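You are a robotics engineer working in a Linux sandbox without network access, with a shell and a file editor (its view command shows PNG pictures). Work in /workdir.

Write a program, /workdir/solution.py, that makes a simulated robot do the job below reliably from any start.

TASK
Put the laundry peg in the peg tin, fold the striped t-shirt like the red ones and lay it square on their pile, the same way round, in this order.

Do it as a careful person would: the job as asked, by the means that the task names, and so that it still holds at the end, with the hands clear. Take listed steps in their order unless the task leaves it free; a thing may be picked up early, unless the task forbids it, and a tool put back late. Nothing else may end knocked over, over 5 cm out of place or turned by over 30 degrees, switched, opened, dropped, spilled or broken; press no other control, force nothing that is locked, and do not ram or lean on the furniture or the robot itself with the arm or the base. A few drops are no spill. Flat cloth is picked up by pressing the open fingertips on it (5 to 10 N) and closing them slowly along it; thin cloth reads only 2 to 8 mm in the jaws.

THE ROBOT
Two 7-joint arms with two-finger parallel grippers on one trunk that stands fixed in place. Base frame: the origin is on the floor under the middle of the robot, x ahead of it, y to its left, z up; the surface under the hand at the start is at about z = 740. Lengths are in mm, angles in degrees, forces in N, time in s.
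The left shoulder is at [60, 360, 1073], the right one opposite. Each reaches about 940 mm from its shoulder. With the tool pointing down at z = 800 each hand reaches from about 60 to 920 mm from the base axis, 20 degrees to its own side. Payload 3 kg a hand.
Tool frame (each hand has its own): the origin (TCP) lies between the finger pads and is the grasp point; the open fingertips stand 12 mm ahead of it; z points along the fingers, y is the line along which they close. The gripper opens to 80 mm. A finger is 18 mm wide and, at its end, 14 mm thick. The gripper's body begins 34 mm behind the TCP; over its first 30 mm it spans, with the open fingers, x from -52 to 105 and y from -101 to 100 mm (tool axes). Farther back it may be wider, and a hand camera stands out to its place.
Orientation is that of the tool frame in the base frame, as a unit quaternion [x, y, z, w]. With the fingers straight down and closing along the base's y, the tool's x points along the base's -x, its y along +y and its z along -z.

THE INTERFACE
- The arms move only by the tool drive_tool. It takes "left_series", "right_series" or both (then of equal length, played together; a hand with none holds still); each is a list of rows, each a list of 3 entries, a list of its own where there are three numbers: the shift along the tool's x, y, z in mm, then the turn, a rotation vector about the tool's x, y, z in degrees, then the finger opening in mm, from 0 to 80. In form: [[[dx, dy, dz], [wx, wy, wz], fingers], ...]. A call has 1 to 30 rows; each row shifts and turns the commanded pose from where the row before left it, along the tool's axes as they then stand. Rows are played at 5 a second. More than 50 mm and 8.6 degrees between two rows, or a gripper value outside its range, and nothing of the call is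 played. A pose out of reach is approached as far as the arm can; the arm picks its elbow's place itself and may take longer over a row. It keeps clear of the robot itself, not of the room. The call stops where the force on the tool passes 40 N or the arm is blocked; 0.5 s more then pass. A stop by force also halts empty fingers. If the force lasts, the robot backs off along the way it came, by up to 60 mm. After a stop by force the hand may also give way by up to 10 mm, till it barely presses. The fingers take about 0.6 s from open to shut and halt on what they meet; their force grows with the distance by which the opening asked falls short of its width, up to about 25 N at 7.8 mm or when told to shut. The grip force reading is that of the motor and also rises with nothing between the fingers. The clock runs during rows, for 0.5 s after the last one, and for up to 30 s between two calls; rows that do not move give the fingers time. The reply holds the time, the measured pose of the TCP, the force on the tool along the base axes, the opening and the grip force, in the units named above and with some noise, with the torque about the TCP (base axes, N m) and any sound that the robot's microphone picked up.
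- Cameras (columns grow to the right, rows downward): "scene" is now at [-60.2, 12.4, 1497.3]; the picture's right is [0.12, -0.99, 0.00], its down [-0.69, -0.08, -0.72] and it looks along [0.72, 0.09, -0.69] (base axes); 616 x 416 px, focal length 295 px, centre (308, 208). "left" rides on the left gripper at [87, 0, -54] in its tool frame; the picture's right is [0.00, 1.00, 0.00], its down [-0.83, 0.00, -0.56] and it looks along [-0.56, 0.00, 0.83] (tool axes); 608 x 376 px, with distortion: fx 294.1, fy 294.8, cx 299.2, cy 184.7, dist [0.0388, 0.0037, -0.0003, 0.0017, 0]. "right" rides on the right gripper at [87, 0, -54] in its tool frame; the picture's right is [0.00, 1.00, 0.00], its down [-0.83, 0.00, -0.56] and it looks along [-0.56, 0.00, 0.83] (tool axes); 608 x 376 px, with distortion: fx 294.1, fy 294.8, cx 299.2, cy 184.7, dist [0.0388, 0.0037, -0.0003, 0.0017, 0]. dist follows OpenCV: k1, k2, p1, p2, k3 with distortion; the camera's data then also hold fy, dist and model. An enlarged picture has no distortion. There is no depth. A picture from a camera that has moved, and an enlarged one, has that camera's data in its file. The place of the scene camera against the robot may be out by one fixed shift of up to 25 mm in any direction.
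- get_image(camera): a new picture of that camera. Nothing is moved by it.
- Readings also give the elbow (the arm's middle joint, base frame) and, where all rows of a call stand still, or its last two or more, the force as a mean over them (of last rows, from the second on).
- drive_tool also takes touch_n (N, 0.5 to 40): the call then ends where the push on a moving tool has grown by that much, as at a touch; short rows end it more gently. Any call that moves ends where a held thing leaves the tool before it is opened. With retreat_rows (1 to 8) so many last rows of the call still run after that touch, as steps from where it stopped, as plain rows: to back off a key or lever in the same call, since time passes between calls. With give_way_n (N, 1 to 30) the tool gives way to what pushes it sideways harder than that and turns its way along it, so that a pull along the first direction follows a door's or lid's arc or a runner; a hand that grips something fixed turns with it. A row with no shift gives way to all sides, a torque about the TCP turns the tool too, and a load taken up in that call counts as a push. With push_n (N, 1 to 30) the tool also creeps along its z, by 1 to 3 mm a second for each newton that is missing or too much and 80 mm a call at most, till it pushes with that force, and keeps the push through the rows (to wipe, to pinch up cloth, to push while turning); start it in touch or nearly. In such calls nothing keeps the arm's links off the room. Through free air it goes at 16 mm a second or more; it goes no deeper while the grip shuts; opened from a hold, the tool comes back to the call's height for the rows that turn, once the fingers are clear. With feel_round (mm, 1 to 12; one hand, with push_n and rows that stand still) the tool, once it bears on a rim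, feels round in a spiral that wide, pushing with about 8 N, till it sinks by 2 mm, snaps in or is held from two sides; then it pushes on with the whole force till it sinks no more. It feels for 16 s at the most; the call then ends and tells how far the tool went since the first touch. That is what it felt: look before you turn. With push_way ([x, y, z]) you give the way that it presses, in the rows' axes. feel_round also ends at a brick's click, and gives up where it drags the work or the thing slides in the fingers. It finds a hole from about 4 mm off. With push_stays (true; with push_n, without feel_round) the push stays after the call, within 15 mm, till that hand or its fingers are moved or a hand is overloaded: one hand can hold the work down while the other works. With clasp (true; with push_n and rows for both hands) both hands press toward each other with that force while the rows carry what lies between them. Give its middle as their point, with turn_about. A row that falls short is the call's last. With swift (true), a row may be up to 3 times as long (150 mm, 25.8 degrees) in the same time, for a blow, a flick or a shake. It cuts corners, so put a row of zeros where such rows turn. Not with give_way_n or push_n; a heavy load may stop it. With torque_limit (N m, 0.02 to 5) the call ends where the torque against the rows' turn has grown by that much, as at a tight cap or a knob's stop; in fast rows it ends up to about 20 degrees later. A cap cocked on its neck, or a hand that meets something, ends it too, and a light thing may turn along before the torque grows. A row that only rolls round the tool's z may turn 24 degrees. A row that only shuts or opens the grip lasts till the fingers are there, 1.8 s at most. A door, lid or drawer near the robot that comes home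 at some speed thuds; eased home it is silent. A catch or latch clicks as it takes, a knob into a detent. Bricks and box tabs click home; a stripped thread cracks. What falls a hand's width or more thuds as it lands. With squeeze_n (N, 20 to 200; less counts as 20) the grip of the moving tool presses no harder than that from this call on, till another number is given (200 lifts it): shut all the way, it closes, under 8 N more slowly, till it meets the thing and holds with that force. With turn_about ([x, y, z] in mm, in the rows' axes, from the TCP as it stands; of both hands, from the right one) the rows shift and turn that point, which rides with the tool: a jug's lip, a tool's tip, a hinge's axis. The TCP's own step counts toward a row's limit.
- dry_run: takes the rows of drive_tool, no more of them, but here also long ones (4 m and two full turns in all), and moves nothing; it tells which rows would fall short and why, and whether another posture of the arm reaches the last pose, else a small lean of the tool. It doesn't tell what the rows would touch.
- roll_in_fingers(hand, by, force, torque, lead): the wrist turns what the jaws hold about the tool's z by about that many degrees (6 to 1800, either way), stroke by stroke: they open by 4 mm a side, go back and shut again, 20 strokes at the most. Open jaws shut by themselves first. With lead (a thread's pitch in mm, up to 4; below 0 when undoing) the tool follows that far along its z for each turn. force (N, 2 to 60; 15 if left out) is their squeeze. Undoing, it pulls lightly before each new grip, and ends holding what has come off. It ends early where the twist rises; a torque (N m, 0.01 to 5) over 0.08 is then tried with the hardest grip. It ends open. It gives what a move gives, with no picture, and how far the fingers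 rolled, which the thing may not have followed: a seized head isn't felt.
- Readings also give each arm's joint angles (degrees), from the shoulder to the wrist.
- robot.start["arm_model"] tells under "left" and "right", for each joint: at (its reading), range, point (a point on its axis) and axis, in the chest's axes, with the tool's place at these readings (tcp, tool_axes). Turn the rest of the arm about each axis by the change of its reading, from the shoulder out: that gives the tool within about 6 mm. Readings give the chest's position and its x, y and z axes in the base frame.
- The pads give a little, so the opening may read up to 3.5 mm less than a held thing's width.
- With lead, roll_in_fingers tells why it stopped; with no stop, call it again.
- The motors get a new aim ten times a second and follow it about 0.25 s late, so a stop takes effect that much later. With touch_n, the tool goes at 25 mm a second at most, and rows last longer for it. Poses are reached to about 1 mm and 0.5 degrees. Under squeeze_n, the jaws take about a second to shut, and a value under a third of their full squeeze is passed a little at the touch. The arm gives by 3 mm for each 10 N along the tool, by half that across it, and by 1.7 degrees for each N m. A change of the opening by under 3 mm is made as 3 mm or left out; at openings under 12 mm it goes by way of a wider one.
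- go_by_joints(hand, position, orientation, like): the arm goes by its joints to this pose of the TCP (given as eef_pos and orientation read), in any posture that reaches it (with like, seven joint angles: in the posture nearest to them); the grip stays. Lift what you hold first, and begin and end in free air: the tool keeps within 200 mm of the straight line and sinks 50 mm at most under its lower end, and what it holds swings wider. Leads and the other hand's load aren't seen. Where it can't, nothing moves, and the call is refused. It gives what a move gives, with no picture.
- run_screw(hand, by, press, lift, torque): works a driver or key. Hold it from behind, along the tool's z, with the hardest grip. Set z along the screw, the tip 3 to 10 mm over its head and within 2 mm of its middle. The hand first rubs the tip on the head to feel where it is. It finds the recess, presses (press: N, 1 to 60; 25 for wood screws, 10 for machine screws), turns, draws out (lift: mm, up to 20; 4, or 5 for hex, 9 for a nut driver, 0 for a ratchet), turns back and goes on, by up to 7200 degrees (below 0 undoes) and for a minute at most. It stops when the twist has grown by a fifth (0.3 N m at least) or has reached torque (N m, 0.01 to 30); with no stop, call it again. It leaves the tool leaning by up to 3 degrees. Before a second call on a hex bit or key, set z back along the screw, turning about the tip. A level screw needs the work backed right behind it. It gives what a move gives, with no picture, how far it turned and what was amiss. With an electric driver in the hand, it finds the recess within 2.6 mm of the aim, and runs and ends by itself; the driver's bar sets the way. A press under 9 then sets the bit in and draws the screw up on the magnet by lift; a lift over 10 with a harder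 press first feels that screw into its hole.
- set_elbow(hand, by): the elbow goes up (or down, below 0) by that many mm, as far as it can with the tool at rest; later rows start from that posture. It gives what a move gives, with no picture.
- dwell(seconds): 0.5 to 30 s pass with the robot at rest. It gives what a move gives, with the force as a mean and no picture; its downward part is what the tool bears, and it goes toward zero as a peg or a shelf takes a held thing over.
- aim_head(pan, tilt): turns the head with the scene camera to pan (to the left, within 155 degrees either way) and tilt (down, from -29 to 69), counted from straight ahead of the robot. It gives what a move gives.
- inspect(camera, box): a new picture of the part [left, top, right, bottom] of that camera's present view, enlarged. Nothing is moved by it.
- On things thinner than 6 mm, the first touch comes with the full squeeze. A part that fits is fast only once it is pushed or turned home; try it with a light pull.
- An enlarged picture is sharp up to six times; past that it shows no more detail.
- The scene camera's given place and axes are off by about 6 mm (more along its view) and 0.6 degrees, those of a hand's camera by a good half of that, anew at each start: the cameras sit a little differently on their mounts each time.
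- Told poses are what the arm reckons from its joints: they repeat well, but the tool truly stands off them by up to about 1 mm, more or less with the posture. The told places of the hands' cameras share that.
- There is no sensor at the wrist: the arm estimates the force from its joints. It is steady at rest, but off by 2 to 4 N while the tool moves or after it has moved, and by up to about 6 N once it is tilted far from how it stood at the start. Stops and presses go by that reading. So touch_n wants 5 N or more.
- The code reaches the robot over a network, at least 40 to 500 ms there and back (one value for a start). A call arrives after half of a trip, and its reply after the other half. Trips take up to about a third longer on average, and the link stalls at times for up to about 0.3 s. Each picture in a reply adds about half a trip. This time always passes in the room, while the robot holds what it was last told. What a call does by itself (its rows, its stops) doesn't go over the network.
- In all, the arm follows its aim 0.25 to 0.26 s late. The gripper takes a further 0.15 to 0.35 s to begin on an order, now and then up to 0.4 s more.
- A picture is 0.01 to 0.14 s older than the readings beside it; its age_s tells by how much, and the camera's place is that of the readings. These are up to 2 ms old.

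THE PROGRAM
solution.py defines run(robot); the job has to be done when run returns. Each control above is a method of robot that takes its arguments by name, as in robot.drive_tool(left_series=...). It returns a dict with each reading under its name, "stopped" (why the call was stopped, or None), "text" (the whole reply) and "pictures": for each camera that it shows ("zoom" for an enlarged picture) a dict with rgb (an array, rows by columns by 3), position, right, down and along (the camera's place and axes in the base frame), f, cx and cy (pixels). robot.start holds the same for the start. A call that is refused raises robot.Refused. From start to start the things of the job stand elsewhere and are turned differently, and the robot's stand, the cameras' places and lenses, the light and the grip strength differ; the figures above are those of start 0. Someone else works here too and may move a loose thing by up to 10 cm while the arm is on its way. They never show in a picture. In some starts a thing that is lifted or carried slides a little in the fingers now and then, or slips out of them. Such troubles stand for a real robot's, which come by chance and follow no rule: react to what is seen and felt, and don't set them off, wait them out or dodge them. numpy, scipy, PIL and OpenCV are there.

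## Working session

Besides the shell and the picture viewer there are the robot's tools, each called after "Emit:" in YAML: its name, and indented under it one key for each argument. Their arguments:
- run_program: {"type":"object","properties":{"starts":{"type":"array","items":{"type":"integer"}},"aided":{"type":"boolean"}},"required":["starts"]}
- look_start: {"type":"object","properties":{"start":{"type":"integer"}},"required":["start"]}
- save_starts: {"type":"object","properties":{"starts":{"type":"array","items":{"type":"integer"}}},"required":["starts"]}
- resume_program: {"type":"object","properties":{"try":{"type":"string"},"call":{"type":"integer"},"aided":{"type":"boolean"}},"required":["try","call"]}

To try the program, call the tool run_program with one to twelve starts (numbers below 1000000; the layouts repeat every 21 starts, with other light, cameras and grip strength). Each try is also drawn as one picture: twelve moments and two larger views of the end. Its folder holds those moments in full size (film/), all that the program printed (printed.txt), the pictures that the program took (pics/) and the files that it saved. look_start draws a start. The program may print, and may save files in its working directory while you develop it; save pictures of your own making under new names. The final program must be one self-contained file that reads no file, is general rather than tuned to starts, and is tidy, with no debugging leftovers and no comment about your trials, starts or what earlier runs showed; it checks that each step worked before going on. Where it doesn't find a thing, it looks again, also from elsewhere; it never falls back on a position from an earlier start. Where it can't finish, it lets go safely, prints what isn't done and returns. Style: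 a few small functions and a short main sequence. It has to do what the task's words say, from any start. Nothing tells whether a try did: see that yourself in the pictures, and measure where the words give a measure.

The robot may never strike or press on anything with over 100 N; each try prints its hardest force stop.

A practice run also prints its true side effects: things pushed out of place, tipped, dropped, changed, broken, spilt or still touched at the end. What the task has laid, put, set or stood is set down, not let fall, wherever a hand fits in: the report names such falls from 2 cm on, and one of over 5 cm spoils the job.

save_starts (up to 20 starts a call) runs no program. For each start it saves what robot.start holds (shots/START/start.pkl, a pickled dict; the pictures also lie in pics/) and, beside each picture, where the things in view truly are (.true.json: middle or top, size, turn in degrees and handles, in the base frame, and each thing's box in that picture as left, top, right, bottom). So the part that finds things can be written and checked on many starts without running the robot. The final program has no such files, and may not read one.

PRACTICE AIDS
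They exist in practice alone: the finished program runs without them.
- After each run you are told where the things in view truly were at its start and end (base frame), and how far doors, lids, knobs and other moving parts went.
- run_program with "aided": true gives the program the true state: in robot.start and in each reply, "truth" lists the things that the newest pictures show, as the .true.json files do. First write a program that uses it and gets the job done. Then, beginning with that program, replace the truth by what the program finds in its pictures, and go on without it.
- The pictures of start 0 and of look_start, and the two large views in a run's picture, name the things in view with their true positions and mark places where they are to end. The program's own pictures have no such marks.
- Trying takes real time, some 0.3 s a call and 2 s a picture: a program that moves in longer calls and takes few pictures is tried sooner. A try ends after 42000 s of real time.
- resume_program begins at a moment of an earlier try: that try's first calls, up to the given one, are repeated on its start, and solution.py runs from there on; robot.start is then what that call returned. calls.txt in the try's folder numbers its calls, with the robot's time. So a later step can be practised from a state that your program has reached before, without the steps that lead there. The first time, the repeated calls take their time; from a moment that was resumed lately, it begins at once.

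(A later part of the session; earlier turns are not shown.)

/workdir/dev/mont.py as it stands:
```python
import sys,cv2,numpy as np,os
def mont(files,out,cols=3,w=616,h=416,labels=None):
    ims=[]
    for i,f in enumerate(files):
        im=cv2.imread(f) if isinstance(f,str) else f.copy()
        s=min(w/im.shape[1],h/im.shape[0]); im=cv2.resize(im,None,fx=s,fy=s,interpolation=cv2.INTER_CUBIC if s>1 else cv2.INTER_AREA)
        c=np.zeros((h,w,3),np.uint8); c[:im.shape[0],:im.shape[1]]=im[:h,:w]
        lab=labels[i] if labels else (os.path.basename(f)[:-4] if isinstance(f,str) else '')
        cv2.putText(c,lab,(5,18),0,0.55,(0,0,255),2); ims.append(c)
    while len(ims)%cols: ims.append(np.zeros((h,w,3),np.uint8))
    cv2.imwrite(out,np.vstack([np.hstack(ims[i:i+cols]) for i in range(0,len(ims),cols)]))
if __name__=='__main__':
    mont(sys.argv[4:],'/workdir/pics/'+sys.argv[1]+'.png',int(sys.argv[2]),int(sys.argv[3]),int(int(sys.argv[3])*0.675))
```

Emit:
run_program:
  starts: [26,29,42,43,44,45,46,49,51,55,57,59]
  aided: true

```text
start 26: the program ran to its end; ended at 441 s after 224 calls; force stops 0; side effects: none; picture: runs/022_start26/film.png
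truly, at the start (base frame, mm): laundry peg middle [833.0, -294.0, 748.0], turned 168.0 degrees; tin top [790.0, 200.0, 744.0], turned 0.0 degrees; striped t-shirt middle [782.0, -70.0, 762.0], its own corners (two of the hem, then the upper outer ends) [[728.0, -84.0, 743.0], [787.0, -65.0, 742.0], [804.0, -136.0, 741.0], [758.0, 51.0, 742.0]], the middle of its top edge [833.0, -43.0, 742.0], 22% lying open; peg tin middle [790.0, 200.0, 757.0], turned 0.0 degrees; folded red t-shirt middle [788.0, -536.0, 771.0], turned -81.0 degrees; folded red t-shirt middle [788.0, -527.0, 750.0], turned -83.0 degrees
truly, at the end (base frame, mm): laundry peg middle [772.0, 201.0, 752.0], turned -180.0 degrees; tin top [790.0, 200.0, 744.0], turned 0.0 degrees; striped t-shirt middle [636.0, -90.0, 715.0], its own corners (two of the hem, then the upper outer ends) [[532.0, -246.0, 609.0], [670.0, -301.0, 746.0], [865.0, -42.0, 754.0], [561.0, 39.0, 564.0]], the middle of its top edge [647.0, 99.0, 747.0], 58% lying open; peg tin middle [790.0, 200.0, 757.0], turned 0.0 degrees; folded red t-shirt middle [785.0, -529.0, 750.0], turned -81.0 degrees; folded red t-shirt middle [784.0, -540.0, 771.0], turned -78.0 degrees
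peg: it slipped out of the fingers
push (20, 8, 70) [ 784. -536.  229.  189.    9.] [ 773. -527.  229.  189.   11.] [([776, -527], 11), ([776, -517], 8)]
push (20, 0, 300) [ 784. -536.  229.  189.    9.] [ 782. -540.  229.  189.   11.] [([784, -540], 12), ([785, -529], 9)]
shirt: the fingers took no cloth
TIME UP
sim time 441.2

start 29: the program ran to its end; ended at 370 s after 174 calls; force stops 0; side effects: yd tee is still touched; picture: runs/022_start29/film.png
truly, at the start (base frame, mm): laundry peg middle [830.0, -319.0, 748.0], turned -166.0 degrees; tin top [740.0, 150.0, 744.0], turned 0.0 degrees; striped t-shirt middle [753.0, -155.0, 762.0], its own corners (two of the hem, then the upper outer ends) [[704.0, -183.0, 743.0], [756.0, -149.0, 742.0], [790.0, -214.0, 741.0], [699.0, -44.0, 742.0]], the middle of its top edge [795.0, -117.0, 742.0], 22% lying open; peg tin middle [740.0, 150.0, 757.0], turned 0.0 degrees
truly, at the end (base frame, mm): laundry peg middle [733.0, 156.0, 752.0], turned 153.0 degrees; tin top [740.0, 150.0, 744.0], turned 0.0 degrees; striped t-shirt middle [667.0, -145.0, 1031.0], its own corners (two of the hem, then the upper outer ends) [[707.0, -13.0, 1196.0], [716.0, 0.0, 903.0], [691.0, -232.0, 795.0], [636.0, -268.0, 1130.0]], the middle of its top edge [697.0, -317.0, 1038.0], 13% lying open
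peg: it slipped out of the fingers
push (20, 0, 300) [ 768. -599.  229.  189.   33.] [ 767. -598.  229.  189.   35.] [([772, -601], 35), ([768, -602], 32)]
push (20, 8, 70) [ 768. -599.  229.  189.   33.] [ 757. -590.  229.  189.   36.] [([762, -594], 35), ([756, -594], 32)]
TIME UP
sim time 369.5

start 42: the program ran to its end; ended at 375 s after 152 calls; force stops 0; side effects: yd tee is still touched; picture: runs/022_start42/film.png
truly, at the start (base frame, mm): laundry peg middle [622.0, -131.0, 748.0], turned -34.0 degrees; tin top [740.0, 400.0, 744.0], turned 0.0 degrees; striped t-shirt middle [801.0, 102.0, 762.0], its own corners (two of the hem, then the upper outer ends) [[752.0, 74.0, 743.0], [804.0, 108.0, 742.0], [839.0, 43.0, 741.0], [747.0, 213.0, 742.0]], the middle of its top edge [843.0, 141.0, 742.0], 22% lying open; folded red t-shirt middle [763.0, -340.0, 771.0], turned -64.0 degrees; folded red t-shirt middle [760.0, -340.0, 750.0], turned -67.0 degrees; peg tin middle [740.0, 400.0, 757.0], turned 0.0 degrees
truly, at the end (base frame, mm): laundry peg middle [722.0, 398.0, 752.0], turned 0.0 degrees; tin top [740.0, 400.0, 744.0], turned 0.0 degrees; striped t-shirt middle [633.0, 1.0, 746.0], its own corners (two of the hem, then the upper outer ends) [[747.0, 221.0, 742.0], [511.0, 198.0, 743.0], [456.0, -137.0, 714.0], [884.0, -85.0, 751.0]], the middle of its top edge [649.0, -183.0, 742.0], 83% lying open; peg tin middle [740.0, 400.0, 757.0], turned 0.0 degrees; folded red t-shirt middle [754.0, -347.0, 750.0], turned -63.0 degrees; folded red t-shirt middle [739.0, -360.0, 771.0], turned -52.0 degrees
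push (20, 8, 70) [ 764. -336.  229.  189.   26.] [ 760. -328.  229.  189.   25.] [([757, -333], 25), ([755, -331], 23)]
push (20, 0, 300) [ 764. -336.  229.  189.   26.] [ 770. -336.  229.  189.   27.] [([766, -341], 27), ([764, -340], 24)]
TIME UP
sim time 374.5

start 43: the program ran to its end; ended at 413 s after 175 calls; force stops 0; side effects: yd tee is still touched; picture: runs/022_start43/film.png
truly, at the start (base frame, mm): laundry peg middle [690.0, -282.0, 748.0], turned -3.0 degrees; tin top [740.0, 250.0, 744.0], turned 0.0 degrees; striped t-shirt middle [721.0, -50.0, 762.0], its own corners (two of the hem, then the upper outer ends) [[670.0, -72.0, 743.0], [725.0, -44.0, 742.0], [752.0, -112.0, 741.0], [679.0, 66.0, 742.0]], the middle of its top edge [767.0, -15.0, 742.0], 22% lying open; peg tin middle [740.0, 250.0, 757.0], turned 0.0 degrees; folded red t-shirt middle [835.0, -435.0, 771.0], turned -78.0 degrees; folded red t-shirt middle [834.0, -426.0, 750.0], turned -80.0 degrees
truly, at the end (base frame, mm): laundry peg middle [722.0, 248.0, 752.0], turned 0.0 degrees; tin top [740.0, 250.0, 744.0], turned 0.0 degrees; striped t-shirt middle [628.0, -67.0, 746.0], its own corners (two of the hem, then the upper outer ends) [[500.0, 158.0, 748.0], [760.0, 130.0, 742.0], [856.0, -130.0, 741.0], [492.0, -218.0, 742.0]], the middle of its top edge [641.0, -254.0, 743.0], 86% lying open; peg tin middle [740.0, 250.0, 757.0], turned 0.0 degrees; folded red t-shirt middle [834.0, -432.0, 750.0], turned -79.0 degrees; folded red t-shirt middle [834.0, -444.0, 771.0], turned -76.0 degrees
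peg: it slipped out of the fingers
push (20, 8, 70) [ 831. -434.  229.  189.   12.] [ 820. -423.  229.  189.   13.] [([825, -424], 13), ([823, -414], 11)]
push (20, 0, 300) [ 831. -434.  229.  189.   12.] [ 830. -441.  229.  189.   13.] [([834, -444], 14), ([834, -432], 11)]
TIME UP
sim time 413.2

start 44: the program ran to its end; ended at 474 s after 210 calls; force stops 0; side effects: yd tee is still touched; picture: runs/022_start44/film.png
truly, at the start (base frame, mm): laundry peg middle [671.0, -228.0, 748.0], turned -78.0 degrees; tin top [740.0, 250.0, 744.0], turned 0.0 degrees; striped t-shirt middle [708.0, -57.0, 762.0], its own corners (two of the hem, then the upper outer ends) [[653.0, -63.0, 743.0], [714.0, -53.0, 742.0], [720.0, -126.0, 741.0], [703.0, 66.0, 742.0]], the middle of its top edge [763.0, -39.0, 742.0], 22% lying open; peg tin middle [740.0, 250.0, 757.0], turned 0.0 degrees
truly, at the end (base frame, mm): laundry peg middle [722.0, 246.0, 752.0], turned 180.0 degrees; tin top [740.0, 250.0, 744.0], turned 0.0 degrees; striped t-shirt middle [672.0, -49.0, 1122.0], its own corners (two of the hem, then the upper outer ends) [[683.0, 20.0, 955.0], [662.0, 157.0, 1191.0], [643.0, 60.0, 1138.0], [680.0, -250.0, 1117.0]], the middle of its top edge [626.0, -161.0, 1128.0], 27% lying open
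push (20, 0, 300) [ 769. -426.  229.  189.   16.] [ 770. -435.  229.  189.   18.] [([772, -431], 19), ([771, -424], 15)]
push (20, 8, 70) [ 769. -426.  229.  189.   16.] [ 759. -422.  229.  189.   18.] [([762, -417], 18), ([759, -409], 15)]
TIME UP
sim time 473.6

start 45: the program ran to its end; ended at 495 s after 221 calls; force stops 0; side effects: yd tee is still touched; picture: runs/022_start45/film.png
truly, at the start (base frame, mm): laundry peg middle [604.0, -82.0, 748.0], turned 130.0 degrees; tin top [740.0, 350.0, 744.0], turned 0.0 degrees; striped t-shirt middle [737.0, 79.0, 762.0], its own corners (two of the hem, then the upper outer ends) [[695.0, 44.0, 743.0], [740.0, 86.0, 742.0], [785.0, 28.0, 741.0], [665.0, 179.0, 742.0]], the middle of its top edge [773.0, 125.0, 742.0], 22% lying open; peg tin middle [740.0, 350.0, 757.0], turned 0.0 degrees; folded red t-shirt middle [869.0, -389.0, 771.0], turned -118.0 degrees; folded red t-shirt middle [868.0, -380.0, 750.0], turned -121.0 degrees
truly, at the end (base frame, mm): laundry peg middle [721.0, 353.0, 752.0], turned -180.0 degrees; tin top [740.0, 350.0, 744.0], turned 0.0 degrees; striped t-shirt middle [667.0, 53.0, 1109.0], its own corners (two of the hem, then the upper outer ends) [[630.0, -28.0, 955.0], [679.0, 58.0, 882.0], [690.0, 118.0, 999.0], [637.0, 42.0, 1168.0]], the middle of its top edge [630.0, 120.0, 1221.0], 14% lying open; peg tin middle [740.0, 350.0, 757.0], turned 0.0 degrees
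push (20, 0, 300) [ 866. -398.  229.  189.  -28.] [ 859. -422.  229.  189.  -23.] [([860, -413], -24), ([860, -404], -27)]
pile test: the pile is not back in its place
TIME UP
sim time 494.7

start 46: the program ran to its end; ended at 409 s after 208 calls; force stops 1, the hardest at 147 N; side effects: yd tee is still touched; picture: runs/022_start46/film.png
truly, at the start (base frame, mm): laundry peg middle [663.0, -196.0, 748.0], turned -82.0 degrees; tin top [740.0, 350.0, 744.0], turned 0.0 degrees; striped t-shirt middle [689.0, 44.0, 762.0], its own corners (two of the hem, then the upper outer ends) [[636.0, 29.0, 743.0], [694.0, 49.0, 742.0], [711.0, -22.0, 741.0], [664.0, 165.0, 742.0]], the middle of its top edge [740.0, 72.0, 742.0], 22% lying open; peg tin middle [740.0, 350.0, 757.0], turned 0.0 degrees; folded red t-shirt middle [688.0, -373.0, 771.0], turned -90.0 degrees; folded red t-shirt middle [686.0, -371.0, 750.0], turned -92.0 degrees
truly, at the end (base frame, mm): laundry peg middle [737.0, 342.0, 750.0], turned -3.0 degrees; tin top [740.0, 350.0, 744.0], turned 0.0 degrees; striped t-shirt middle [720.0, 23.0, 756.0], its own corners (two of the hem, then the upper outer ends) [[808.0, -204.0, 753.0], [595.0, -145.0, 742.0], [615.0, 154.0, 745.0], [666.0, 41.0, 741.0]], the middle of its top edge [760.0, 226.0, 809.0], 49% lying open; peg tin middle [740.0, 350.0, 757.0], turned 0.0 degrees; folded red t-shirt middle [687.0, -381.0, 771.0], turned -88.0 degrees; folded red t-shirt middle [687.0, -377.0, 750.0], turned -91.0 degrees
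push (20, 8, 70) [ 685. -377.  229.  189.    1.] [ 679. -374.  229.  189.    2.] [([682, -373], 2), ([681, -369], -1)]
push (20, 0, 300) [ 685. -377.  229.  189.    1.] [ 685. -380.  229.  189.    3.] [([687, -379], 2), ([687, -375], -1)]
shirt: stopped in row 5 (right hand): the force on the tool passed its limit at 147 N (the readings are from after the stop); the commanded pose is now the measured one
TIME UP
sim time 409.4

start 49: the program ran to its end; ended at 470 s after 193 calls; force stops 1, the hardest at 85 N; side effects: yd tee is still touched; picture: runs/022_start49/film.png
truly, at the start (base frame, mm): laundry peg middle [664.0, -202.0, 748.0], turned -179.0 degrees; tin top [740.0, 350.0, 744.0], turned 0.0 degrees; striped t-shirt middle [735.0, 8.0, 762.0], its own corners (two of the hem, then the upper outer ends) [[693.0, -28.0, 743.0], [737.0, 15.0, 742.0], [784.0, -41.0, 741.0], [659.0, 106.0, 741.0]], the middle of its top edge [768.0, 55.0, 742.0], 22% lying open; folded red t-shirt middle [741.0, -358.0, 771.0], turned -84.0 degrees; folded red t-shirt middle [741.0, -352.0, 750.0], turned -87.0 degrees; peg tin middle [740.0, 350.0, 757.0], turned 0.0 degrees
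truly, at the end (base frame, mm): laundry peg middle [721.0, 349.0, 752.0], turned 180.0 degrees; tin top [740.0, 350.0, 744.0], turned 0.0 degrees; striped t-shirt middle [635.0, 26.0, 749.0], its own corners (two of the hem, then the upper outer ends) [[685.0, -197.0, 754.0], [588.0, -197.0, 751.0], [673.0, 124.0, 745.0], [701.0, 155.0, 771.0]], the middle of its top edge [634.0, 218.0, 742.0], 54% lying open; folded red t-shirt middle [717.0, -348.0, 750.0], turned -83.0 degrees; folded red t-shirt middle [719.0, -361.0, 771.0], turned -80.0 degrees; peg tin middle [740.0, 350.0, 757.0], turned 0.0 degrees
push (20, 0, 300) [ 743. -356.  229.  189.    6.] [ 748. -360.  229.  189.    8.] [([745, -362], 8), ([746, -354], 5)]
push (20, 8, 70) [ 743. -356.  229.  189.    6.] [ 720. -356.  229.  189.    9.] [([719, -357], 9), ([717, -347], 7)]
shirt: stopped in row 5 (right hand): the force on the tool passed its limit at 85 N (the readings are from after the stop); the commanded pose is now the measured one
TIME UP
sim time 469.3

start 51: the program ran to its end; ended at 429 s after 187 calls; force stops 0; side effects: yd tee is still touched; picture: runs/022_start51/film.png
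truly, at the start (base frame, mm): laundry peg middle [794.0, -301.0, 748.0], turned -29.0 degrees; tin top [740.0, 250.0, 744.0], turned 0.0 degrees; striped t-shirt middle [702.0, -75.0, 762.0], its own corners (two of the hem, then the upper outer ends) [[653.0, -102.0, 743.0], [706.0, -69.0, 742.0], [739.0, -135.0, 741.0], [652.0, 37.0, 742.0]], the middle of its top edge [746.0, -38.0, 742.0], 22% lying open; peg tin middle [740.0, 250.0, 757.0], turned 0.0 degrees; folded red t-shirt middle [759.0, -486.0, 771.0], turned -69.0 degrees; folded red t-shirt middle [756.0, -482.0, 750.0], turned -72.0 degrees
truly, at the end (base frame, mm): laundry peg middle [721.0, 248.0, 752.0], turned -1.0 degrees; tin top [740.0, 251.0, 744.0], turned -1.0 degrees; striped t-shirt middle [737.0, -42.0, 751.0], its own corners (two of the hem, then the upper outer ends) [[656.0, 73.0, 744.0], [734.0, 181.0, 760.0], [586.0, -39.0, 741.0], [794.0, -209.0, 774.0]], the middle of its top edge [733.0, -181.0, 742.0], 52% lying open; peg tin middle [740.0, 251.0, 757.0], turned -1.0 degrees; clay flower pot middle [1140.0, 460.0, 789.0], turned -90.0 degrees
push (20, 8, 70) [ 758. -487.  229.  189.   21.] [ 753. -484.  229.  189.   22.] [([753, -484], 23), ([749, -480], 20)]
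push (20, 0, 300) [ 758. -487.  229.  189.   21.] [ 762. -491.  229.  189.   23.] [([763, -492], 24), ([759, -487], 20)]
TIME UP
sim time 429.0

start 55: the program ran to its end; ended at 472 s after 219 calls; force stops 0; side effects: none; picture: runs/022_start55/film.png
truly, at the start (base frame, mm): laundry peg middle [761.0, -152.0, 748.0], turned -54.0 degrees; tin top [740.0, 350.0, 744.0], turned 0.0 degrees; striped t-shirt middle [767.0, 52.0, 762.0], its own corners (two of the hem, then the upper outer ends) [[716.0, 30.0, 743.0], [771.0, 58.0, 742.0], [798.0, -10.0, 741.0], [725.0, 168.0, 742.0]], the middle of its top edge [813.0, 87.0, 742.0], 22% lying open; peg tin middle [740.0, 350.0, 757.0], turned 0.0 degrees; folded red t-shirt middle [813.0, -328.0, 771.0], turned -74.0 degrees; folded red t-shirt middle [812.0, -320.0, 750.0], turned -77.0 degrees
truly, at the end (base frame, mm): laundry peg middle [725.0, 350.0, 752.0], turned -180.0 degrees; tin top [740.0, 350.0, 744.0], turned 0.0 degrees; striped t-shirt middle [818.0, -317.0, 795.0], its own corners (two of the hem, then the upper outer ends) [[899.0, -260.0, 786.0], [905.0, -309.0, 791.0], [878.0, -394.0, 794.0], [781.0, -244.0, 790.0]], the middle of its top edge [931.0, -283.0, 782.0], 27% lying open
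push (20, 8, 70) [ 816. -327.  229.  189.   17.] [ 812. -316.  229.  189.   18.] [([811, -318], 18), ([806, -311], 16)]
push (20, 0, 300) [ 816. -327.  229.  189.   17.] [ 824. -329.  229.  189.   18.] [([822, -332], 18), ([819, -324], 15)]
sim time 471.6

start 57: the program ran to its end; ended at 450 s after 180 calls; force stops 0; side effects: yd tee is still touched; picture: runs/022_start57/film.png
truly, at the start (base frame, mm): laundry peg middle [836.0, -242.0, 748.0], turned 15.0 degrees; tin top [740.0, 300.0, 744.0], turned 0.0 degrees; striped t-shirt middle [737.0, -70.0, 762.0], its own corners (two of the hem, then the upper outer ends) [[698.0, -109.0, 743.0], [739.0, -63.0, 742.0], [789.0, -117.0, 741.0], [657.0, 23.0, 742.0]], the middle of its top edge [768.0, -21.0, 742.0], 22% lying open; peg tin middle [740.0, 300.0, 757.0], turned 0.0 degrees
truly, at the end (base frame, mm): laundry peg middle [722.0, 299.0, 752.0], turned 0.0 degrees; tin top [740.0, 300.0, 744.0], turned 0.0 degrees; striped t-shirt middle [617.0, 44.0, 749.0], its own corners (two of the hem, then the upper outer ends) [[687.0, -173.0, 773.0], [607.0, -170.0, 746.0], [586.0, 181.0, 745.0], [648.0, 154.0, 749.0]], the middle of its top edge [619.0, 228.0, 742.0], 48% lying open; peg tin middle [740.0, 300.0, 757.0], turned 0.0 degrees; folded red t-shirt middle [783.0, -426.0, 750.0], turned -78.0 degrees; folded red t-shirt middle [792.0, -435.0, 771.0], turned -77.0 degrees
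push (20, 0, 300) [ 789. -440.  229.  189.   13.] [ 786. -445.  229.  189.   14.] [([793, -445], 15), ([793, -435], 11)]
pile test: the pile is not back in its place
TIME UP
sim time 449.8

start 59: the program ran to its end; ended at 510 s after 219 calls; force stops 0; side effects: yd tee is still touched; picture: runs/022_start59/film.png
truly, at the start (base frame, mm): laundry peg middle [765.0, -309.0, 748.0], turned 48.0 degrees; tin top [740.0, 250.0, 744.0], turned 0.0 degrees; striped t-shirt middle [777.0, -112.0, 762.0], its own corners (two of the hem, then the upper outer ends) [[726.0, -133.0, 743.0], [782.0, -106.0, 742.0], [807.0, -175.0, 741.0], [738.0, 5.0, 742.0]], the middle of its top edge [825.0, -79.0, 742.0], 22% lying open; peg tin middle [740.0, 250.0, 757.0], turned 0.0 degrees
truly, at the end (base frame, mm): laundry peg middle [720.0, 260.0, 766.0], turned -166.0 degrees; tin top [740.0, 251.0, 744.0], turned -1.0 degrees; striped t-shirt middle [687.0, 70.0, 762.0], its own corners (two of the hem, then the upper outer ends) [[646.0, -19.0, 742.0], [672.0, 2.0, 741.0], [703.0, 52.0, 743.0], [619.0, 126.0, 741.0]], the middle of its top edge [704.0, 140.0, 742.0], 21% lying open; peg tin middle [740.0, 251.0, 757.0], turned -1.0 degrees
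peg: stopped in row 9 (right hand): the held thing left the tool; the commanded pose is now the measured one
push (20, 8, 70) [ 784. -500.  229.  189.  -28.] [ 778. -493.  229.  189.  -25.] [([778, -496], -25), ([775, -486], -26)]
push (20, 0, 300) [ 784. -500.  229.  189.  -28.] [ 782. -510.  229.  189.  -27.] [([781, -512], -27), ([779, -503], -28)]
TIME UP
sim time 510.1
```

```bash
cd /workdir; python3 dev/story.py runs/022_* | cut -c1-150 | head -420
```

```text
===== runs/022_start26
  #93/154 pinch_corner .
  #99/163 take_far_corner right
  #107/182 v23 425 0.41 [[241,310],[-109,207]] d236 b 3.4/45 3.1/45
  #107/182 regrip keep  left 
  #116/201 v25 358 0.24 [[156,385],[117,24]] d362 F 3.4/45 3.1/45
  #116/201 LAY False
  #121/214 v26 flatness 0.77
  #121/214 v26 near_crease (Lie([652.6,-296.0],86.4),57.72)
  #126/220 !!!! pinch_far_side the fingers took no cloth 50.4/0 49.6/0
  #127/222 pinch_corner .
  #132/232 take_far_corner right
  #140/254 v29 519 0.17 [[154,-6],[-200,292]] d264 b 3.9/5 2.5/45
  #140/254 regrip keep  left 
  #149/273 v31 387 0.18 [[154,6],[160,378]] d404 F 3.9/5 1.7/45
  #149/273 LAY False
  #154/286 v32 flatness 0.86
  #154/286 v32 near_crease (Lie([670.6,125.7],-89.3),5.09)
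  #157/291 pinched 2.5/45 2.8/45
  #159/296 v33 349 0.08 [[160,-6],[191,321]] d404 b 2.5/45 2.5/45
  #159/296 LAY True
  #164/309 v34 flatness 1
  #164/309 v34 near_crease (Lie([668.1,135.0],-90.9),1.52)
  #167/315 pinched 2.5/45 2.5/12
  #169/320 v35 374 0.14 [[130,0],[148,378]] d418 F 2.5/45 2.5/11
  #169/320 LAY True
  #174/332 v36 flatness 0.98
  #174/332 v36 near_crease (Lie([667.6,119.7],-89.5),4.28)
  #177/337 pinched 2.2/45 2.8/45
  #177/337 v36 lies_true True
  #179/342 fold_in_half -89.46
  #180/345 v37 outline_of ([655.1,-96.2],421.75,180.89,-95.96)
  #187/361 !!!! pinch_right_end the fingers took no cloth 0.0/34
  #187/361 !!!! fold_in_half the fingers took no cloth 0.0/34
  #187/361 let_go .
  #191/370 pinch_corner .
  #196/378 take_far_corner right
  #204/398 v40 466 0.39 [[187,341],[-60,24]] d278 F 4.5/45 3.1/45
  #204/398 regrip keep  right 
  #213/419 v42 356 0.24 [[148,342],[87,44]] d348 b 4.2/9 3.1/45
  #213/419 LAY False
  #218/431 v43 flatness 0.78
  #218/431 v43 near_crease (Lie([660.7,-288.8],90.0),0)
  #223/438 !!!! pinch_far_side the fingers took no cloth 49.8/0 50.1/0
  #224/441 pinch_corner .
===== runs/022_start29
  #94/156 pinch_corner .
  #102/179 take_far_corner right
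  #110/198 v23 365 0.34 [[178,348],[-92,133]] d278 b 3.8/43 2.2/43
  #112/200 take_far_corner left
  #120/226 v25 522 0.30 [[193,329],[-142,-6]] d278 b 3.8/43 4.3/15
  #120/226 regrip keep  right 
  #129/251 v27 374 0.22 [[227,352],[166,-6]] d446 b 3.5/43 4.3/15
  #129/251 LAY False
  #134/265 v28 flatness 0.91
  #134/265 v28 near_crease (Lie([610.9,-315.5],89.0),6.48)
  #139/275 !!!! pinch_far_side the fingers took no cloth 15.9/0
  #140/276 take_far_corner right
  #148/301 v30 506 0.35 [[162,391],[-130,30]] d278 b 2.4/19 2.4/43
  #148/301 regrip keep  right 
  #157/323 v32 351 0.29 [[187,347],[-173,367]] d432 b 1.9/13 2.4/43
  #157/323 regrip keep  left 
  #166/348 v34 517 0.33 [[143,-6],[-188,337]] d278 b 1.9/13 1.9/19
  #166/348 regrip keep  left 
===== runs/022_start42
  #63/133 pinch_corner .
  #69/146 take_far_corner left
  #77/172 v16 388 0.13 [[165,131],[-155,349]] d292 b 2.2/35 6.4/15
  #77/172 regrip keep  right 
  #86/193 v18 372 0.12 [[148,0],[150,367]] d376 b 2.5/42 6.4/14
  #86/193 LAY False
  #91/207 v19 flatness 1
  #91/207 v19 near_crease (Lie([645.0,228.7],-90.9),8.37)
  #94/214 pinched 2.0/42 1.0/1
  #95/217 !!!! hang_taut it slipped out of the fingers 2.0/42 0.6/0
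  #96/218 take_far_corner left
  #104/246 v21 529 0.29 [[149,6],[-167,343]] d236 b 2.0/42 4.3/10
  #104/246 regrip keep  left 
  #113/267 v23 396 0.19 [[148,-6],[172,354]] d404 F 2.0/42 2.8/42
  #113/267 LAY False
  #118/281 v24 flatness 0.96
  #118/281 v24 near_crease (Lie([651.2,217.8],-93.3),7.45)
  #123/292 !!!! pinch_far_side the fingers took no cloth 0.0/0
  #124/294 take_far_corner left
  #132/320 !!!! hang_taut it slipped out of the fingers 1.7/42 0.0/32
  #133/322 take_far_corner left
  #141/346 v27 551 0.32 [[160,12],[-234,342]] d264 b 1.6/41 2.5/42
  #141/346 regrip keep  left 
  #150/368 v29 384 0.25 [[111,-6],[172,360]] d418 b 1.6/42 2.0/43
  #150/368 LAY False
===== runs/022_start43
  #94/181 pinch_corner .
  #100/196 take_far_corner right
  #108/219 !!!! hang_taut stopped in row 7 (right hand): the held thing left the to 4.7/24 0.0/15
  #109/221 take_far_corner left
  #117/249 v24 512 0.23 [[248,303],[-255,335]] d320 b 4.7/24 3.9/8
  #117/249 regrip keep  right 
  #126/276 v26 559 0.34 [[160,-6],[-228,348]] d278 b 2.3/4 3.9/9
  #126/276 regrip keep  left 
  #135/301 !!!! hang_taut it slipped out of the fingers 1.2/0 2.3/6
  #136/303 take_far_corner right
  #144/331 v29 525 0.32 [[149,-6],[-216,318]] d292 b 3.1/3 2.0/6
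  #144/331 regrip keep  left 
  #153/356 v31 398 0.35 [[166,-6],[149,396]] d404 F 3.1/3 2.0/7
  #153/356 LAY False
  #158/370 v32 flatness 0.25
  #158/370 v32 near_crease (Lie([624.0,126.1],-88.7),6.63)
  #161/376 pinched 2.7/24 2.7/24
  #163/382 v33 369 0.19 [[166,-6],[209,328]] d418 b 2.3/24 2.7/24
  #163/382 LAY True
  #168/396 v34 flatness 0.98
  #168/396 v34 near_crease (Lie([613.7,149.4],-90.3),3.44)
  #171/402 pinched 2.3/24 4.7/11
  #173/407 v35 375 0.22 [[148,0],[193,359]] d446 F 2.3/24 3.9/24
  #173/407 LAY True
===== runs/022_start44
  #83/155 pinch_corner .
  #89/165 take_far_corner right
  #97/185 v20 386 0.26 [[229,279],[-135,164]] d236 F 4.1/37 2.9/36
  #97/185 regrip keep  left 
  #106/208 v22 308 0.26 [[193,365],[160,68]] d390 b 4.1/37 4.0/9
  #106/208 LAY False
  #111/223 v23 flatness 0.39
  #111/223 v23 near_crease (Lie([581.1,-253.5],71.7),31.30)
  #114/229 pinched 4.9/16 2.5/36
  #116/235 v24 315 0.18 [[175,347],[148,25]] d432 b 4.0/36 2.3/36
  #116/235 LAY True
  #121/248 v25 flatness 0.79
  #121/248 v25 near_crease (Lie([598.6,-233.6],81.2),64.90)
  #124/254 pinched 2.9/6 2.5/36
  #126/260 v26 385 0.21 [[199,365],[131,-6]] d446 F 2.7/6 2.5/37
  #126/260 LAY True
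  #131/274 v27 flatness 0.77
  #131/274 v27 near_crease (Lie([617.2,-228.1],89.4),3.01)
  #134/280 pinched 2.2/12 2.3/36
  #134/280 v27 lies_true True
  #136/286 fold_in_half 89.37
  #137/288 v28 outline_of ([613.7,-17.5],418.74,179.63,91.91)
  #146/307 lay_on_pile False
  #147/310 v29 outline_of ([611.2,80.1],222.88,187.44,91.55)
  #149/313 v30 find_pile ([759.3,-421.0],229,189,17.59)
  #156/325 v31 find_pile ([647.2,-250.8],229,189,11.77)
  #158/327 v32 outline_of ([611.7,83.2],227.28,189.16,92.12)
  #158/327 carry_to_pile [..] ([611.7,83.
  #174/376 v33 outline_of ([635.8,-235.4],250.73,378.73,0)
  #174/376 v33 overhang 133.82
  #174/376 v33 lies_square False
  #176/377 v34 covers_pile True
  #176/377 move_shirt 54.75
  #176/377 pinch_corner .
  #185/401 v36 find_pile ([647.7,-250.1],229,189,10.84)
  #197/437 v37 find_pile ([751.6,-415.5],229,189,18.43)
  #197/437 pinch_corner .
  #203/451 take_far_corner right
===== runs/022_start45
  #93/174 pinch_corner .
  #99/189 take_far_corner right
  #107/212 !!!! hang_taut it slipped out of the fingers 3.4/42 2.5/0
  #108/213 take_far_corner left
  #116/240 v19 520 0.36 [[217,300],[-154,-6]] d320 F 3.1/42 2.0/23
  #116/240 regrip keep  right 
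  #125/264 v21 404 0.31 [[150,391],[149,-6]] d390 b 2.2/16 2.0/22
  #125/264 LAY False
  #130/278 v22 flatness 0.48
  #130/278 v22 near_crease (Lie([622.7,-188.1],88.3),5.73)
  #133/284 pinched 2.5/12 2.2/42
  #135/290 v23 364 0.13 [[205,353],[166,-6]] d446 F 2.2/10 2.2/42
  #135/290 LAY True
  #140/302 v24 flatness 0.99
  #140/302 v24 near_crease (Lie([623.7,-194.3],89.5),2.19)
  #143/308 pinched 3.9/19 2.5/42
  #143/308 v24 lies_true True
  #145/313 fold_in_half 89.45
  #146/315 v25 outline_of ([623.2,13.0],421.45,182.20,90.33)
  #154/333 lay_on_pile False
  #155/336 v26 outline_of ([623.6,101.0],230,188,90)
  #157/339 v27 find_pile ([826.6,-392.9],229,189,-21.37)
  #164/352 v28 find_pile ([639.3,-240.7],229,189,11.31)
  #166/354 v29 outline_of ([630.1,114.4],239.16,195.83,91.17)
  #166/354 carry_to_pile [..] ([630.1,114
  #182/400 v30 outline_of ([635.2,-206.6],261.38,394.05,-0.46)
  #182/400 v30 overhang 159.20
  #182/400 v30 lies_square False
  #184/401 v31 covers_pile True
  #184/401 move_shirt 80
  #184/401 pinch_corner .
  #193/424 v33 find_pile ([639.1,-241.3],229,189,11.59)
  #207/460 v34 find_pile ([718.1,-365.4],229,189,-8.75)
  #214/477 v35 find_pile ([820.9,-391.6],229,189,-21.12)
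  #214/477 pinch_corner .
  #220/492 take_far_corner right
===== runs/022_start46
  #74/115 pinch_corner .
  #80/124 take_far_corner right
  #88/144 v19 387 0.24 [[166,-6],[-152,214]] d334 F 2.0/43 1.9/43
  #88/144 regrip keep  left 
  #97/167 v21 394 0.18 [[160,-6],[143,372]] d404 b 1.9/43 3.7/7
  #97/167 LAY False
  #102/178 v22 flatness 0.92
  #102/178 v22 near_crease (Lie([628.3,160.7],-73.6),23.99)
  #105/183 pinched 2.4/44 2.2/43
  #107/188 v23 387 0.18 [[148,0],[178,366]] d432 F 2.4/43 2.2/43
  #107/188 LAY True
  #112/200 v24 flatness 0.76
  #112/200 v24 near_crease (Lie([624.2,178.2],-74.2),19.02)
  #115/205 pinched 2.4/43 3.6/17
  #117/210 v25 369 0.15 [[154,-6],[205,329]] d404 b 2.4/43 3.6/17
  #117/210 LAY True
  #122/222 v26 flatness 0.95
  #122/222 v26 near_crease (Lie([606.6,156.4],-79.4),0.94)
  #125/227 pinched 3.1/43 3.1/22
  #127/232 v27 371 0.16 [[125,6],[160,378]] d432 F 3.1/43 2.7/43
  #127/232 LAY True
  #132/244 v28 flatness 0.95
  #132/244 v28 near_crease (Lie([613.8,176.6],-73.2),15.99)
  #135/249 pinched 2.4/43 3.6/15
  #135/249 v28 lies_true False
  #137/254 v29 374 0.12 [[149,0],[172,366]] d404 b 2.4/43 3.6/14
  #137/254 LAY True
  #142/266 v30 flatness 0.71
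  #142/266 v30 near_crease (Lie([607.5,153.2],-72.1),10.21)
  #145/271 pinched 3.2/43 3.7/13
  #147/276 v31 371 0.23 [[106,6],[166,378]] d446 F 3.2/43 3.6/12
  #147/276 LAY True
  #152/288 v32 flatness 0.80
  #152/288 v32 near_crease (Lie([607.8,156.8],-89.4),1.89)
  #155/293 pinched 3.1/43 3.6/15
  #155/293 v32 lies_true True
  #157/299 fold_in_half -89.36
  #158/301 v33 outline_of ([609.7,-48.0],420,180,-90)
  #162/308 !!!! pinch_right_end stopped in row 5 (right hand): the force on the too 45.1/0 44.5/0
  #162/308 !!!! fold_in_half stopped in row 5 (right hand): the force on the tool p 45.1/0 44.5/0
  #162/308 let_go .
  #164/312 pinch_corner .
  #169/321 take_far_corner right
  #177/344 v36 480 0.37 [[162,355],[-85,24]] d264 b 4.1/9 2.4/43
  #177/344 regrip keep  right 
  #186/361 v38 387 0.33 [[90,387],[-6,12]] d334 b 2.0/43 2.4/43
  #186/361 regrip keep  right 
  #195/383 v40 470 0.65 [[98,341],[-160,32]] d180 b 3.2/6 2.4/43
  #197/385 take_far_corner right
  #205/404 v42 470 0.30 [[48,397],[-116,30]] d236 b 3.1/43 2.4/43
  #205/404 regrip keep  left 
===== runs/022_start49
  #77/148 pinch_corner .
  #85/173 take_far_corner right
  #93/196 v19 369 0.53 [[122,118],[-133,301]] d180 b 3.1/36 2.1/34
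  #95/199 take_far_corner right
  #103/223 v21 367 0.53 [[165,292],[-104,145]] d180 b 4.2/36 1.8/34
  #105/226 take_far_corner right
  #113/253 v23 390 0.25 [[155,-6],[-146,221]] d334 F 3.1/6 1.8/34
  #113/253 regrip keep  left 
  #122/279 v25 393 0.20 [[149,-6],[138,361]] d376 b 3.1/6 2.6/15
  #122/279 LAY False
  #127/293 v26 flatness 0.98
  #127/293 v26 near_crease (Lie([645.3,167.2],-94.3),17.23)
  #130/299 pinched 3.1/36 3.6/12
  #132/305 v27 372 0.17 [[148,0],[199,365]] d446 F 3.1/36 3.6/11
  #132/305 LAY True
  #137/318 v28 flatness 1
  #137/318 v28 near_crease (Lie([620.9,187.7],-88.5),3.62)
  #140/325 pinched 2.1/36 1.8/36
  #140/325 v28 lies_true True
  #142/331 fold_in_half -88.50
  #143/333 v29 outline_of ([617.6,-25.0],423.15,181.09,-93.50)
  #148/345 !!!! pinch_right_end stopped in row 5 (right hand): the force on the too 44.7/0 45.0/0
  #148/345 !!!! fold_in_half stopped in row 5 (right hand): the force on the tool p 44.7/0 45.0/0
  #148/345 let_go .
  #150/351 pinch_corner .
  #155/366 take_far_corner right
  #163/392 v32 502 0.32 [[169,353],[-104,6]] d264 b 4.4/36 3.9/7
  #163/392 regrip keep  right 
  #172/413 v34 402 0.29 [[181,347],[87,0]] d362 b 2.1/36 3.9/6
  #172/413 LAY False
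  #177/428 v35 flatness 0.85
  #177/428 v35 near_crease (Lie([632.1,-182.3],89.7),3.35)
  #180/435 pinched 2.6/9 2.3/36
  #182/441 v36 385 0.22 [[221,352],[160,12]] d418 F 2.6/8 2.3/36
  #182/441 LAY True
  #187/454 v37 flatness 0.88
  #187/454 v37 near_crease (Lie([623.0,-201.6],88.8),5.81)
  #192/466 pinched 2.1/36
  #192/466 v37 lies_true True
===== runs/022_start51
  #90/173 pinch_corner .
  #96/190 take_far_corner right
  #104/216 v20 440 0.35 [[229,267],[-147,108]] d264 F 3.6/10 2.0/4
  #104/216 regrip keep  right 
  #113/241 !!!! hang_taut stopped in row 5 (right hand): the held thing left the to 2.0/15 0.7/0
  #114/243 take_far_corner left
  #122/265 v23 512 0.36 [[166,49],[-152,386]] d278 b 2.0/15 3.6/32
  #124/267 take_far_corner left
  #132/289 v25 513 0.32 [[166,49],[-152,386]] d264 b 2.0/14 4.3/33
  #134/292 take_far_corner left
  #142/316 v27 504 0.29 [[166,30],[-146,350]] d250 b 2.0/15 5.3/33
  #142/316 regrip keep  left 
  #151/340 v29 426 0.51 [[44,-6],[148,342]] d320 b 2.0/15 2.3/9
  #153/343 take_far_corner left
  #161/369 v31 478 0.25 [[166,0],[54,427]] d306 b 2.0/14 2.3/7
  #161/369 regrip keep  left 
  #170/390 v33 512 0.51 [[142,49],[-191,373]] d306 F 2.0/14 3.6/33
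  #172/392 take_far_corner left
  #180/413 v35 503 0.35 [[166,18],[-170,380]] d264 b 1.7/14 5.3/32
  #180/413 regrip keep  left 
===== runs/022_start55
  #86/160 pinch_corner .
  #92/176 take_far_corner left
  #100/197 v20 362 0.21 [[158,224],[-200,276]] d278 b 2.9/21 6.1/11
  #100/197 regrip keep  right 
  #109/217 v22 456 0.22 [[142,-6],[-194,288]] d306 b 3.6/12 6.1/11
  #109/217 regrip keep  left 
  #118/241 v24 384 0.40 [[106,-6],[185,333]] d390 F 3.6/13 2.5/4
  #118/241 LAY False
  #123/254 v25 flatness 0.32
  #123/254 v25 near_crease (Lie([641.0,164.7],-91.1),85.99)
  #126/260 pinched 2.5/21 2.5/8
  #128/265 v26 299 0.14 [[166,74],[205,353]] d418 b 2.5/21 2.3/8
  #128/265 LAY False
  #133/279 v27 flatness 0.98
  #133/279 v27 near_crease (Lie([633.1,286.7],-89.2),14.26)
  #136/284 pinched 2.3/21 2.3/21
  #138/290 v28 379 0.20 [[166,-6],[205,365]] d446 F 2.3/21 2.3/21
  #138/290 LAY True
  #143/303 v29 flatness 0.93
  #143/303 v29 near_crease (Lie([626.9,223.8],-88.3),3.38)
  #148/312 pinched 3.0/21
  #148/312 v29 lies_true True
  #150/318 fold_in_half -88.26
  #151/320 v30 outline_of ([627.1,10.0],428.76,180.09,-95.65)
  #160/339 lay_on_pile True
  #161/342 v31 outline_of ([643.0,142.0],228.51,189.74,87.56)
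  #163/344 v32 find_pile ([824.5,-328.7],229,189,18.03)
  #170/356 v33 find_pile ([649.2,-241.1],229,189,9.93)
  #172/359 v34 outline_of ([643.4,140.3],224.21,191.03,87.56)
  #172/359 carry_to_pile [..] ([643.4,140
  #187/398 v35 outline_of ([652.3,-224.3],218.77,184.33,14.04)
  #187/398 v35 overhang 26.40
  #187/398 v35 lies_square True
  #205/439 v36 find_pile ([775.6,-262.6],229,189,18.70)
  #216/467 v37 find_pile ([819.5,-321.8],229,189,22.34)
===== runs/022_start57
  #96/207 pinch_corner .
  #102/228 take_far_corner right
  #103/231 !!!! take_far_corner it slipped out of the fingers 79.6/0 0.8/0
  #104/234 pinch_corner .
  #109/249 take_far_corner right
  #110/251 !!!! take_far_corner stopped in row 4 (right hand): the held thing left  79.6/0 0.4/0
  #111/253 pinch_corner .
  #116/264 take_far_corner right
  #124/291 v23 362 0.39 [[162,391],[-91,195]] d278 b 5.2/26 3.2/26
  #124/291 regrip keep  left 
  #133/319 v25 403 0.24 [[55,423],[142,31]] d334 b 5.2/25 2.6/11
  #133/319 regrip keep  right 
  #142/347 v27 542 0.37 [[253,346],[-160,24]] d264 b 3.0/11 2.6/11
  #142/347 regrip keep  right 
  #151/370 v29 396 0.33 [[205,365],[155,30]] d376 F 2.2/26 2.6/11
  #151/370 LAY False
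  #156/385 v30 flatness 0.64
  #156/385 v30 near_crease (Lie([634.0,-183.7],92.8),5.14)
  #159/392 pinched 2.4/10 3.2/26
  #161/399 v31 380 0.14 [[184,378],[154,0]] d432 b 2.4/10 3.2/26
  #161/399 LAY True
  #166/413 v32 flatness 1
  #166/413 v32 near_crease (Lie([612.8,-180.1],89.9),4.19)
  #169/419 pinched 8.0/2 2.6/26
  #171/425 v33 385 0.21 [[205,365],[155,24]] d404 F 3.2/10 2.6/26
  #171/425 LAY True
  #176/439 v34 flatness 1
  #176/439 v34 near_crease (Lie([614.6,-183.9],90.8),4.53)
  #179/447 pinched 3.4/18 2.8/26
  #179/447 v34 lies_true True
===== runs/022_start59
  #81/152 pinch_corner .
  #87/167 take_far_corner right
  #95/190 v20 426 0.38 [[253,322],[-146,202]] d278 F 3.9/30 3.4/30
  #95/190 regrip keep  left 
  #104/215 v22 369 0.21 [[205,359],[160,-6]] d446 F 3.9/30 3.9/9
  #104/215 LAY False
  #109/229 v23 flatness 0.84
  #109/229 v23 near_crease (Lie([606.8,-234.9],80.2),49.28)
  #114/240 pinched 11.2/2
  #116/245 v24 394 0.17 [[184,378],[166,-6]] d446 b 3.4/10 2.3/30
  #116/245 LAY True
  #121/258 v25 flatness 0.97
  #121/258 v25 near_crease (Lie([614.2,-223.8],87.4),3.21)
  #124/264 pinched 2.1/30 2.6/30
  #126/269 v26 381 0.17 [[205,365],[160,-6]] d418 F 2.1/30 2.6/30
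  #126/269 LAY True
  #131/283 v27 flatness 0.97
  #131/283 v27 near_crease (Lie([617.7,-231.1],89.9),1.94)
  #134/289 pinched 2.1/30 2.1/30
  #134/289 v27 lies_true True
  #136/294 fold_in_half 89.87
  #137/296 v28 outline_of ([616.8,-15.9],426.34,183.93,91.01)
  #146/320 lay_on_pile False
  #147/323 v29 outline_of ([617.1,91.0],210,188,90)
  #149/326 v30 find_pile ([781.4,-510.7],229,189,-26.57)
  #156/339 v31 find_pile ([644.2,-240.0],229,189,9.46)
  #158/342 v32 outline_of ([616.1,94.8],211.63,190,90)
  #158/342 carry_to_pile [..] ([616.1,94.
  #175/398 v33 outline_of ([631.2,-271.0],250,482,0)
  #175/398 v33 overhang 192.21
  #175/398 v33 lies_square False
  #177/399 v34 covers_pile True
  #177/399 move_shirt 60
  #177/399 pinch_corner .
  #186/429 v36 find_pile ([644.6,-239.4],229,189,9.46)
  #203/473 v37 find_pile ([704.2,-474.1],229,189,-17.35)
  #213/494 v38 find_pile ([765.3,-495.4],229,189,-23.36)
  #213/494 pinch_corner .
  #219/510 take_far_corner right
```

View /workdir/runs/022_start55/film.png

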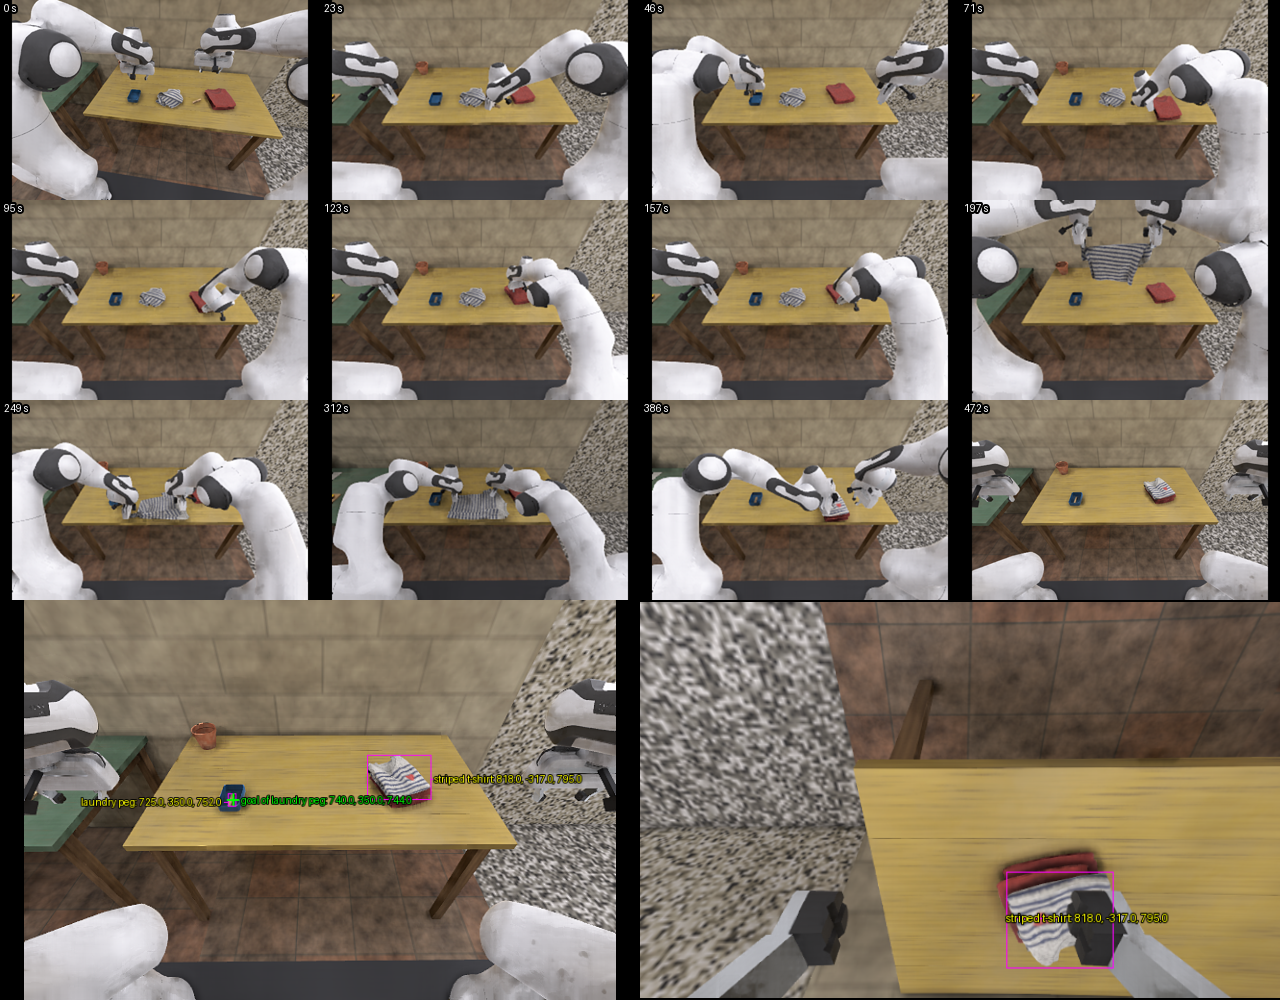

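```bash
cd /workdir; ls runs/022_start55/*.png | tail -18; python3 dev/mont.py m 5 380 runs/022_start55/v29_*.png runs/022_start55/v30*.png runs/022_start55/v31*.png runs/022_start55/v34*.png runs/022_start55/v35*.png runs/022_start55/v36*.png runs/022_start55/v37*.png
```

```text
runs/022_start55/v23_regrip.png
runs/022_start55/v24_hang_taut.png
runs/022_start55/v25_fold_sides.png
runs/022_start55/v26_hang_taut.png
runs/022_start55/v27_fold_sides.png
runs/022_start55/v28_hang_taut.png
runs/022_start55/v29_fold_sides.png
runs/022_start55/v30_fold_in_half.png
runs/022_start55/v30z_peek158.png
runs/022_start55/v31_lay_on_pile.png
runs/022_start55/v32_find_pile.png
runs/022_start55/v33_find_pile.png
runs/022_start55/v34_lay_on_pile.png
runs/022_start55/v34z_peek179.png
runs/022_start55/v34z_peek181.png
runs/022_start55/v35_lies_square.png
runs/022_start55/v36_find_pile.png
runs/022_start55/v37_find_pile.png
```

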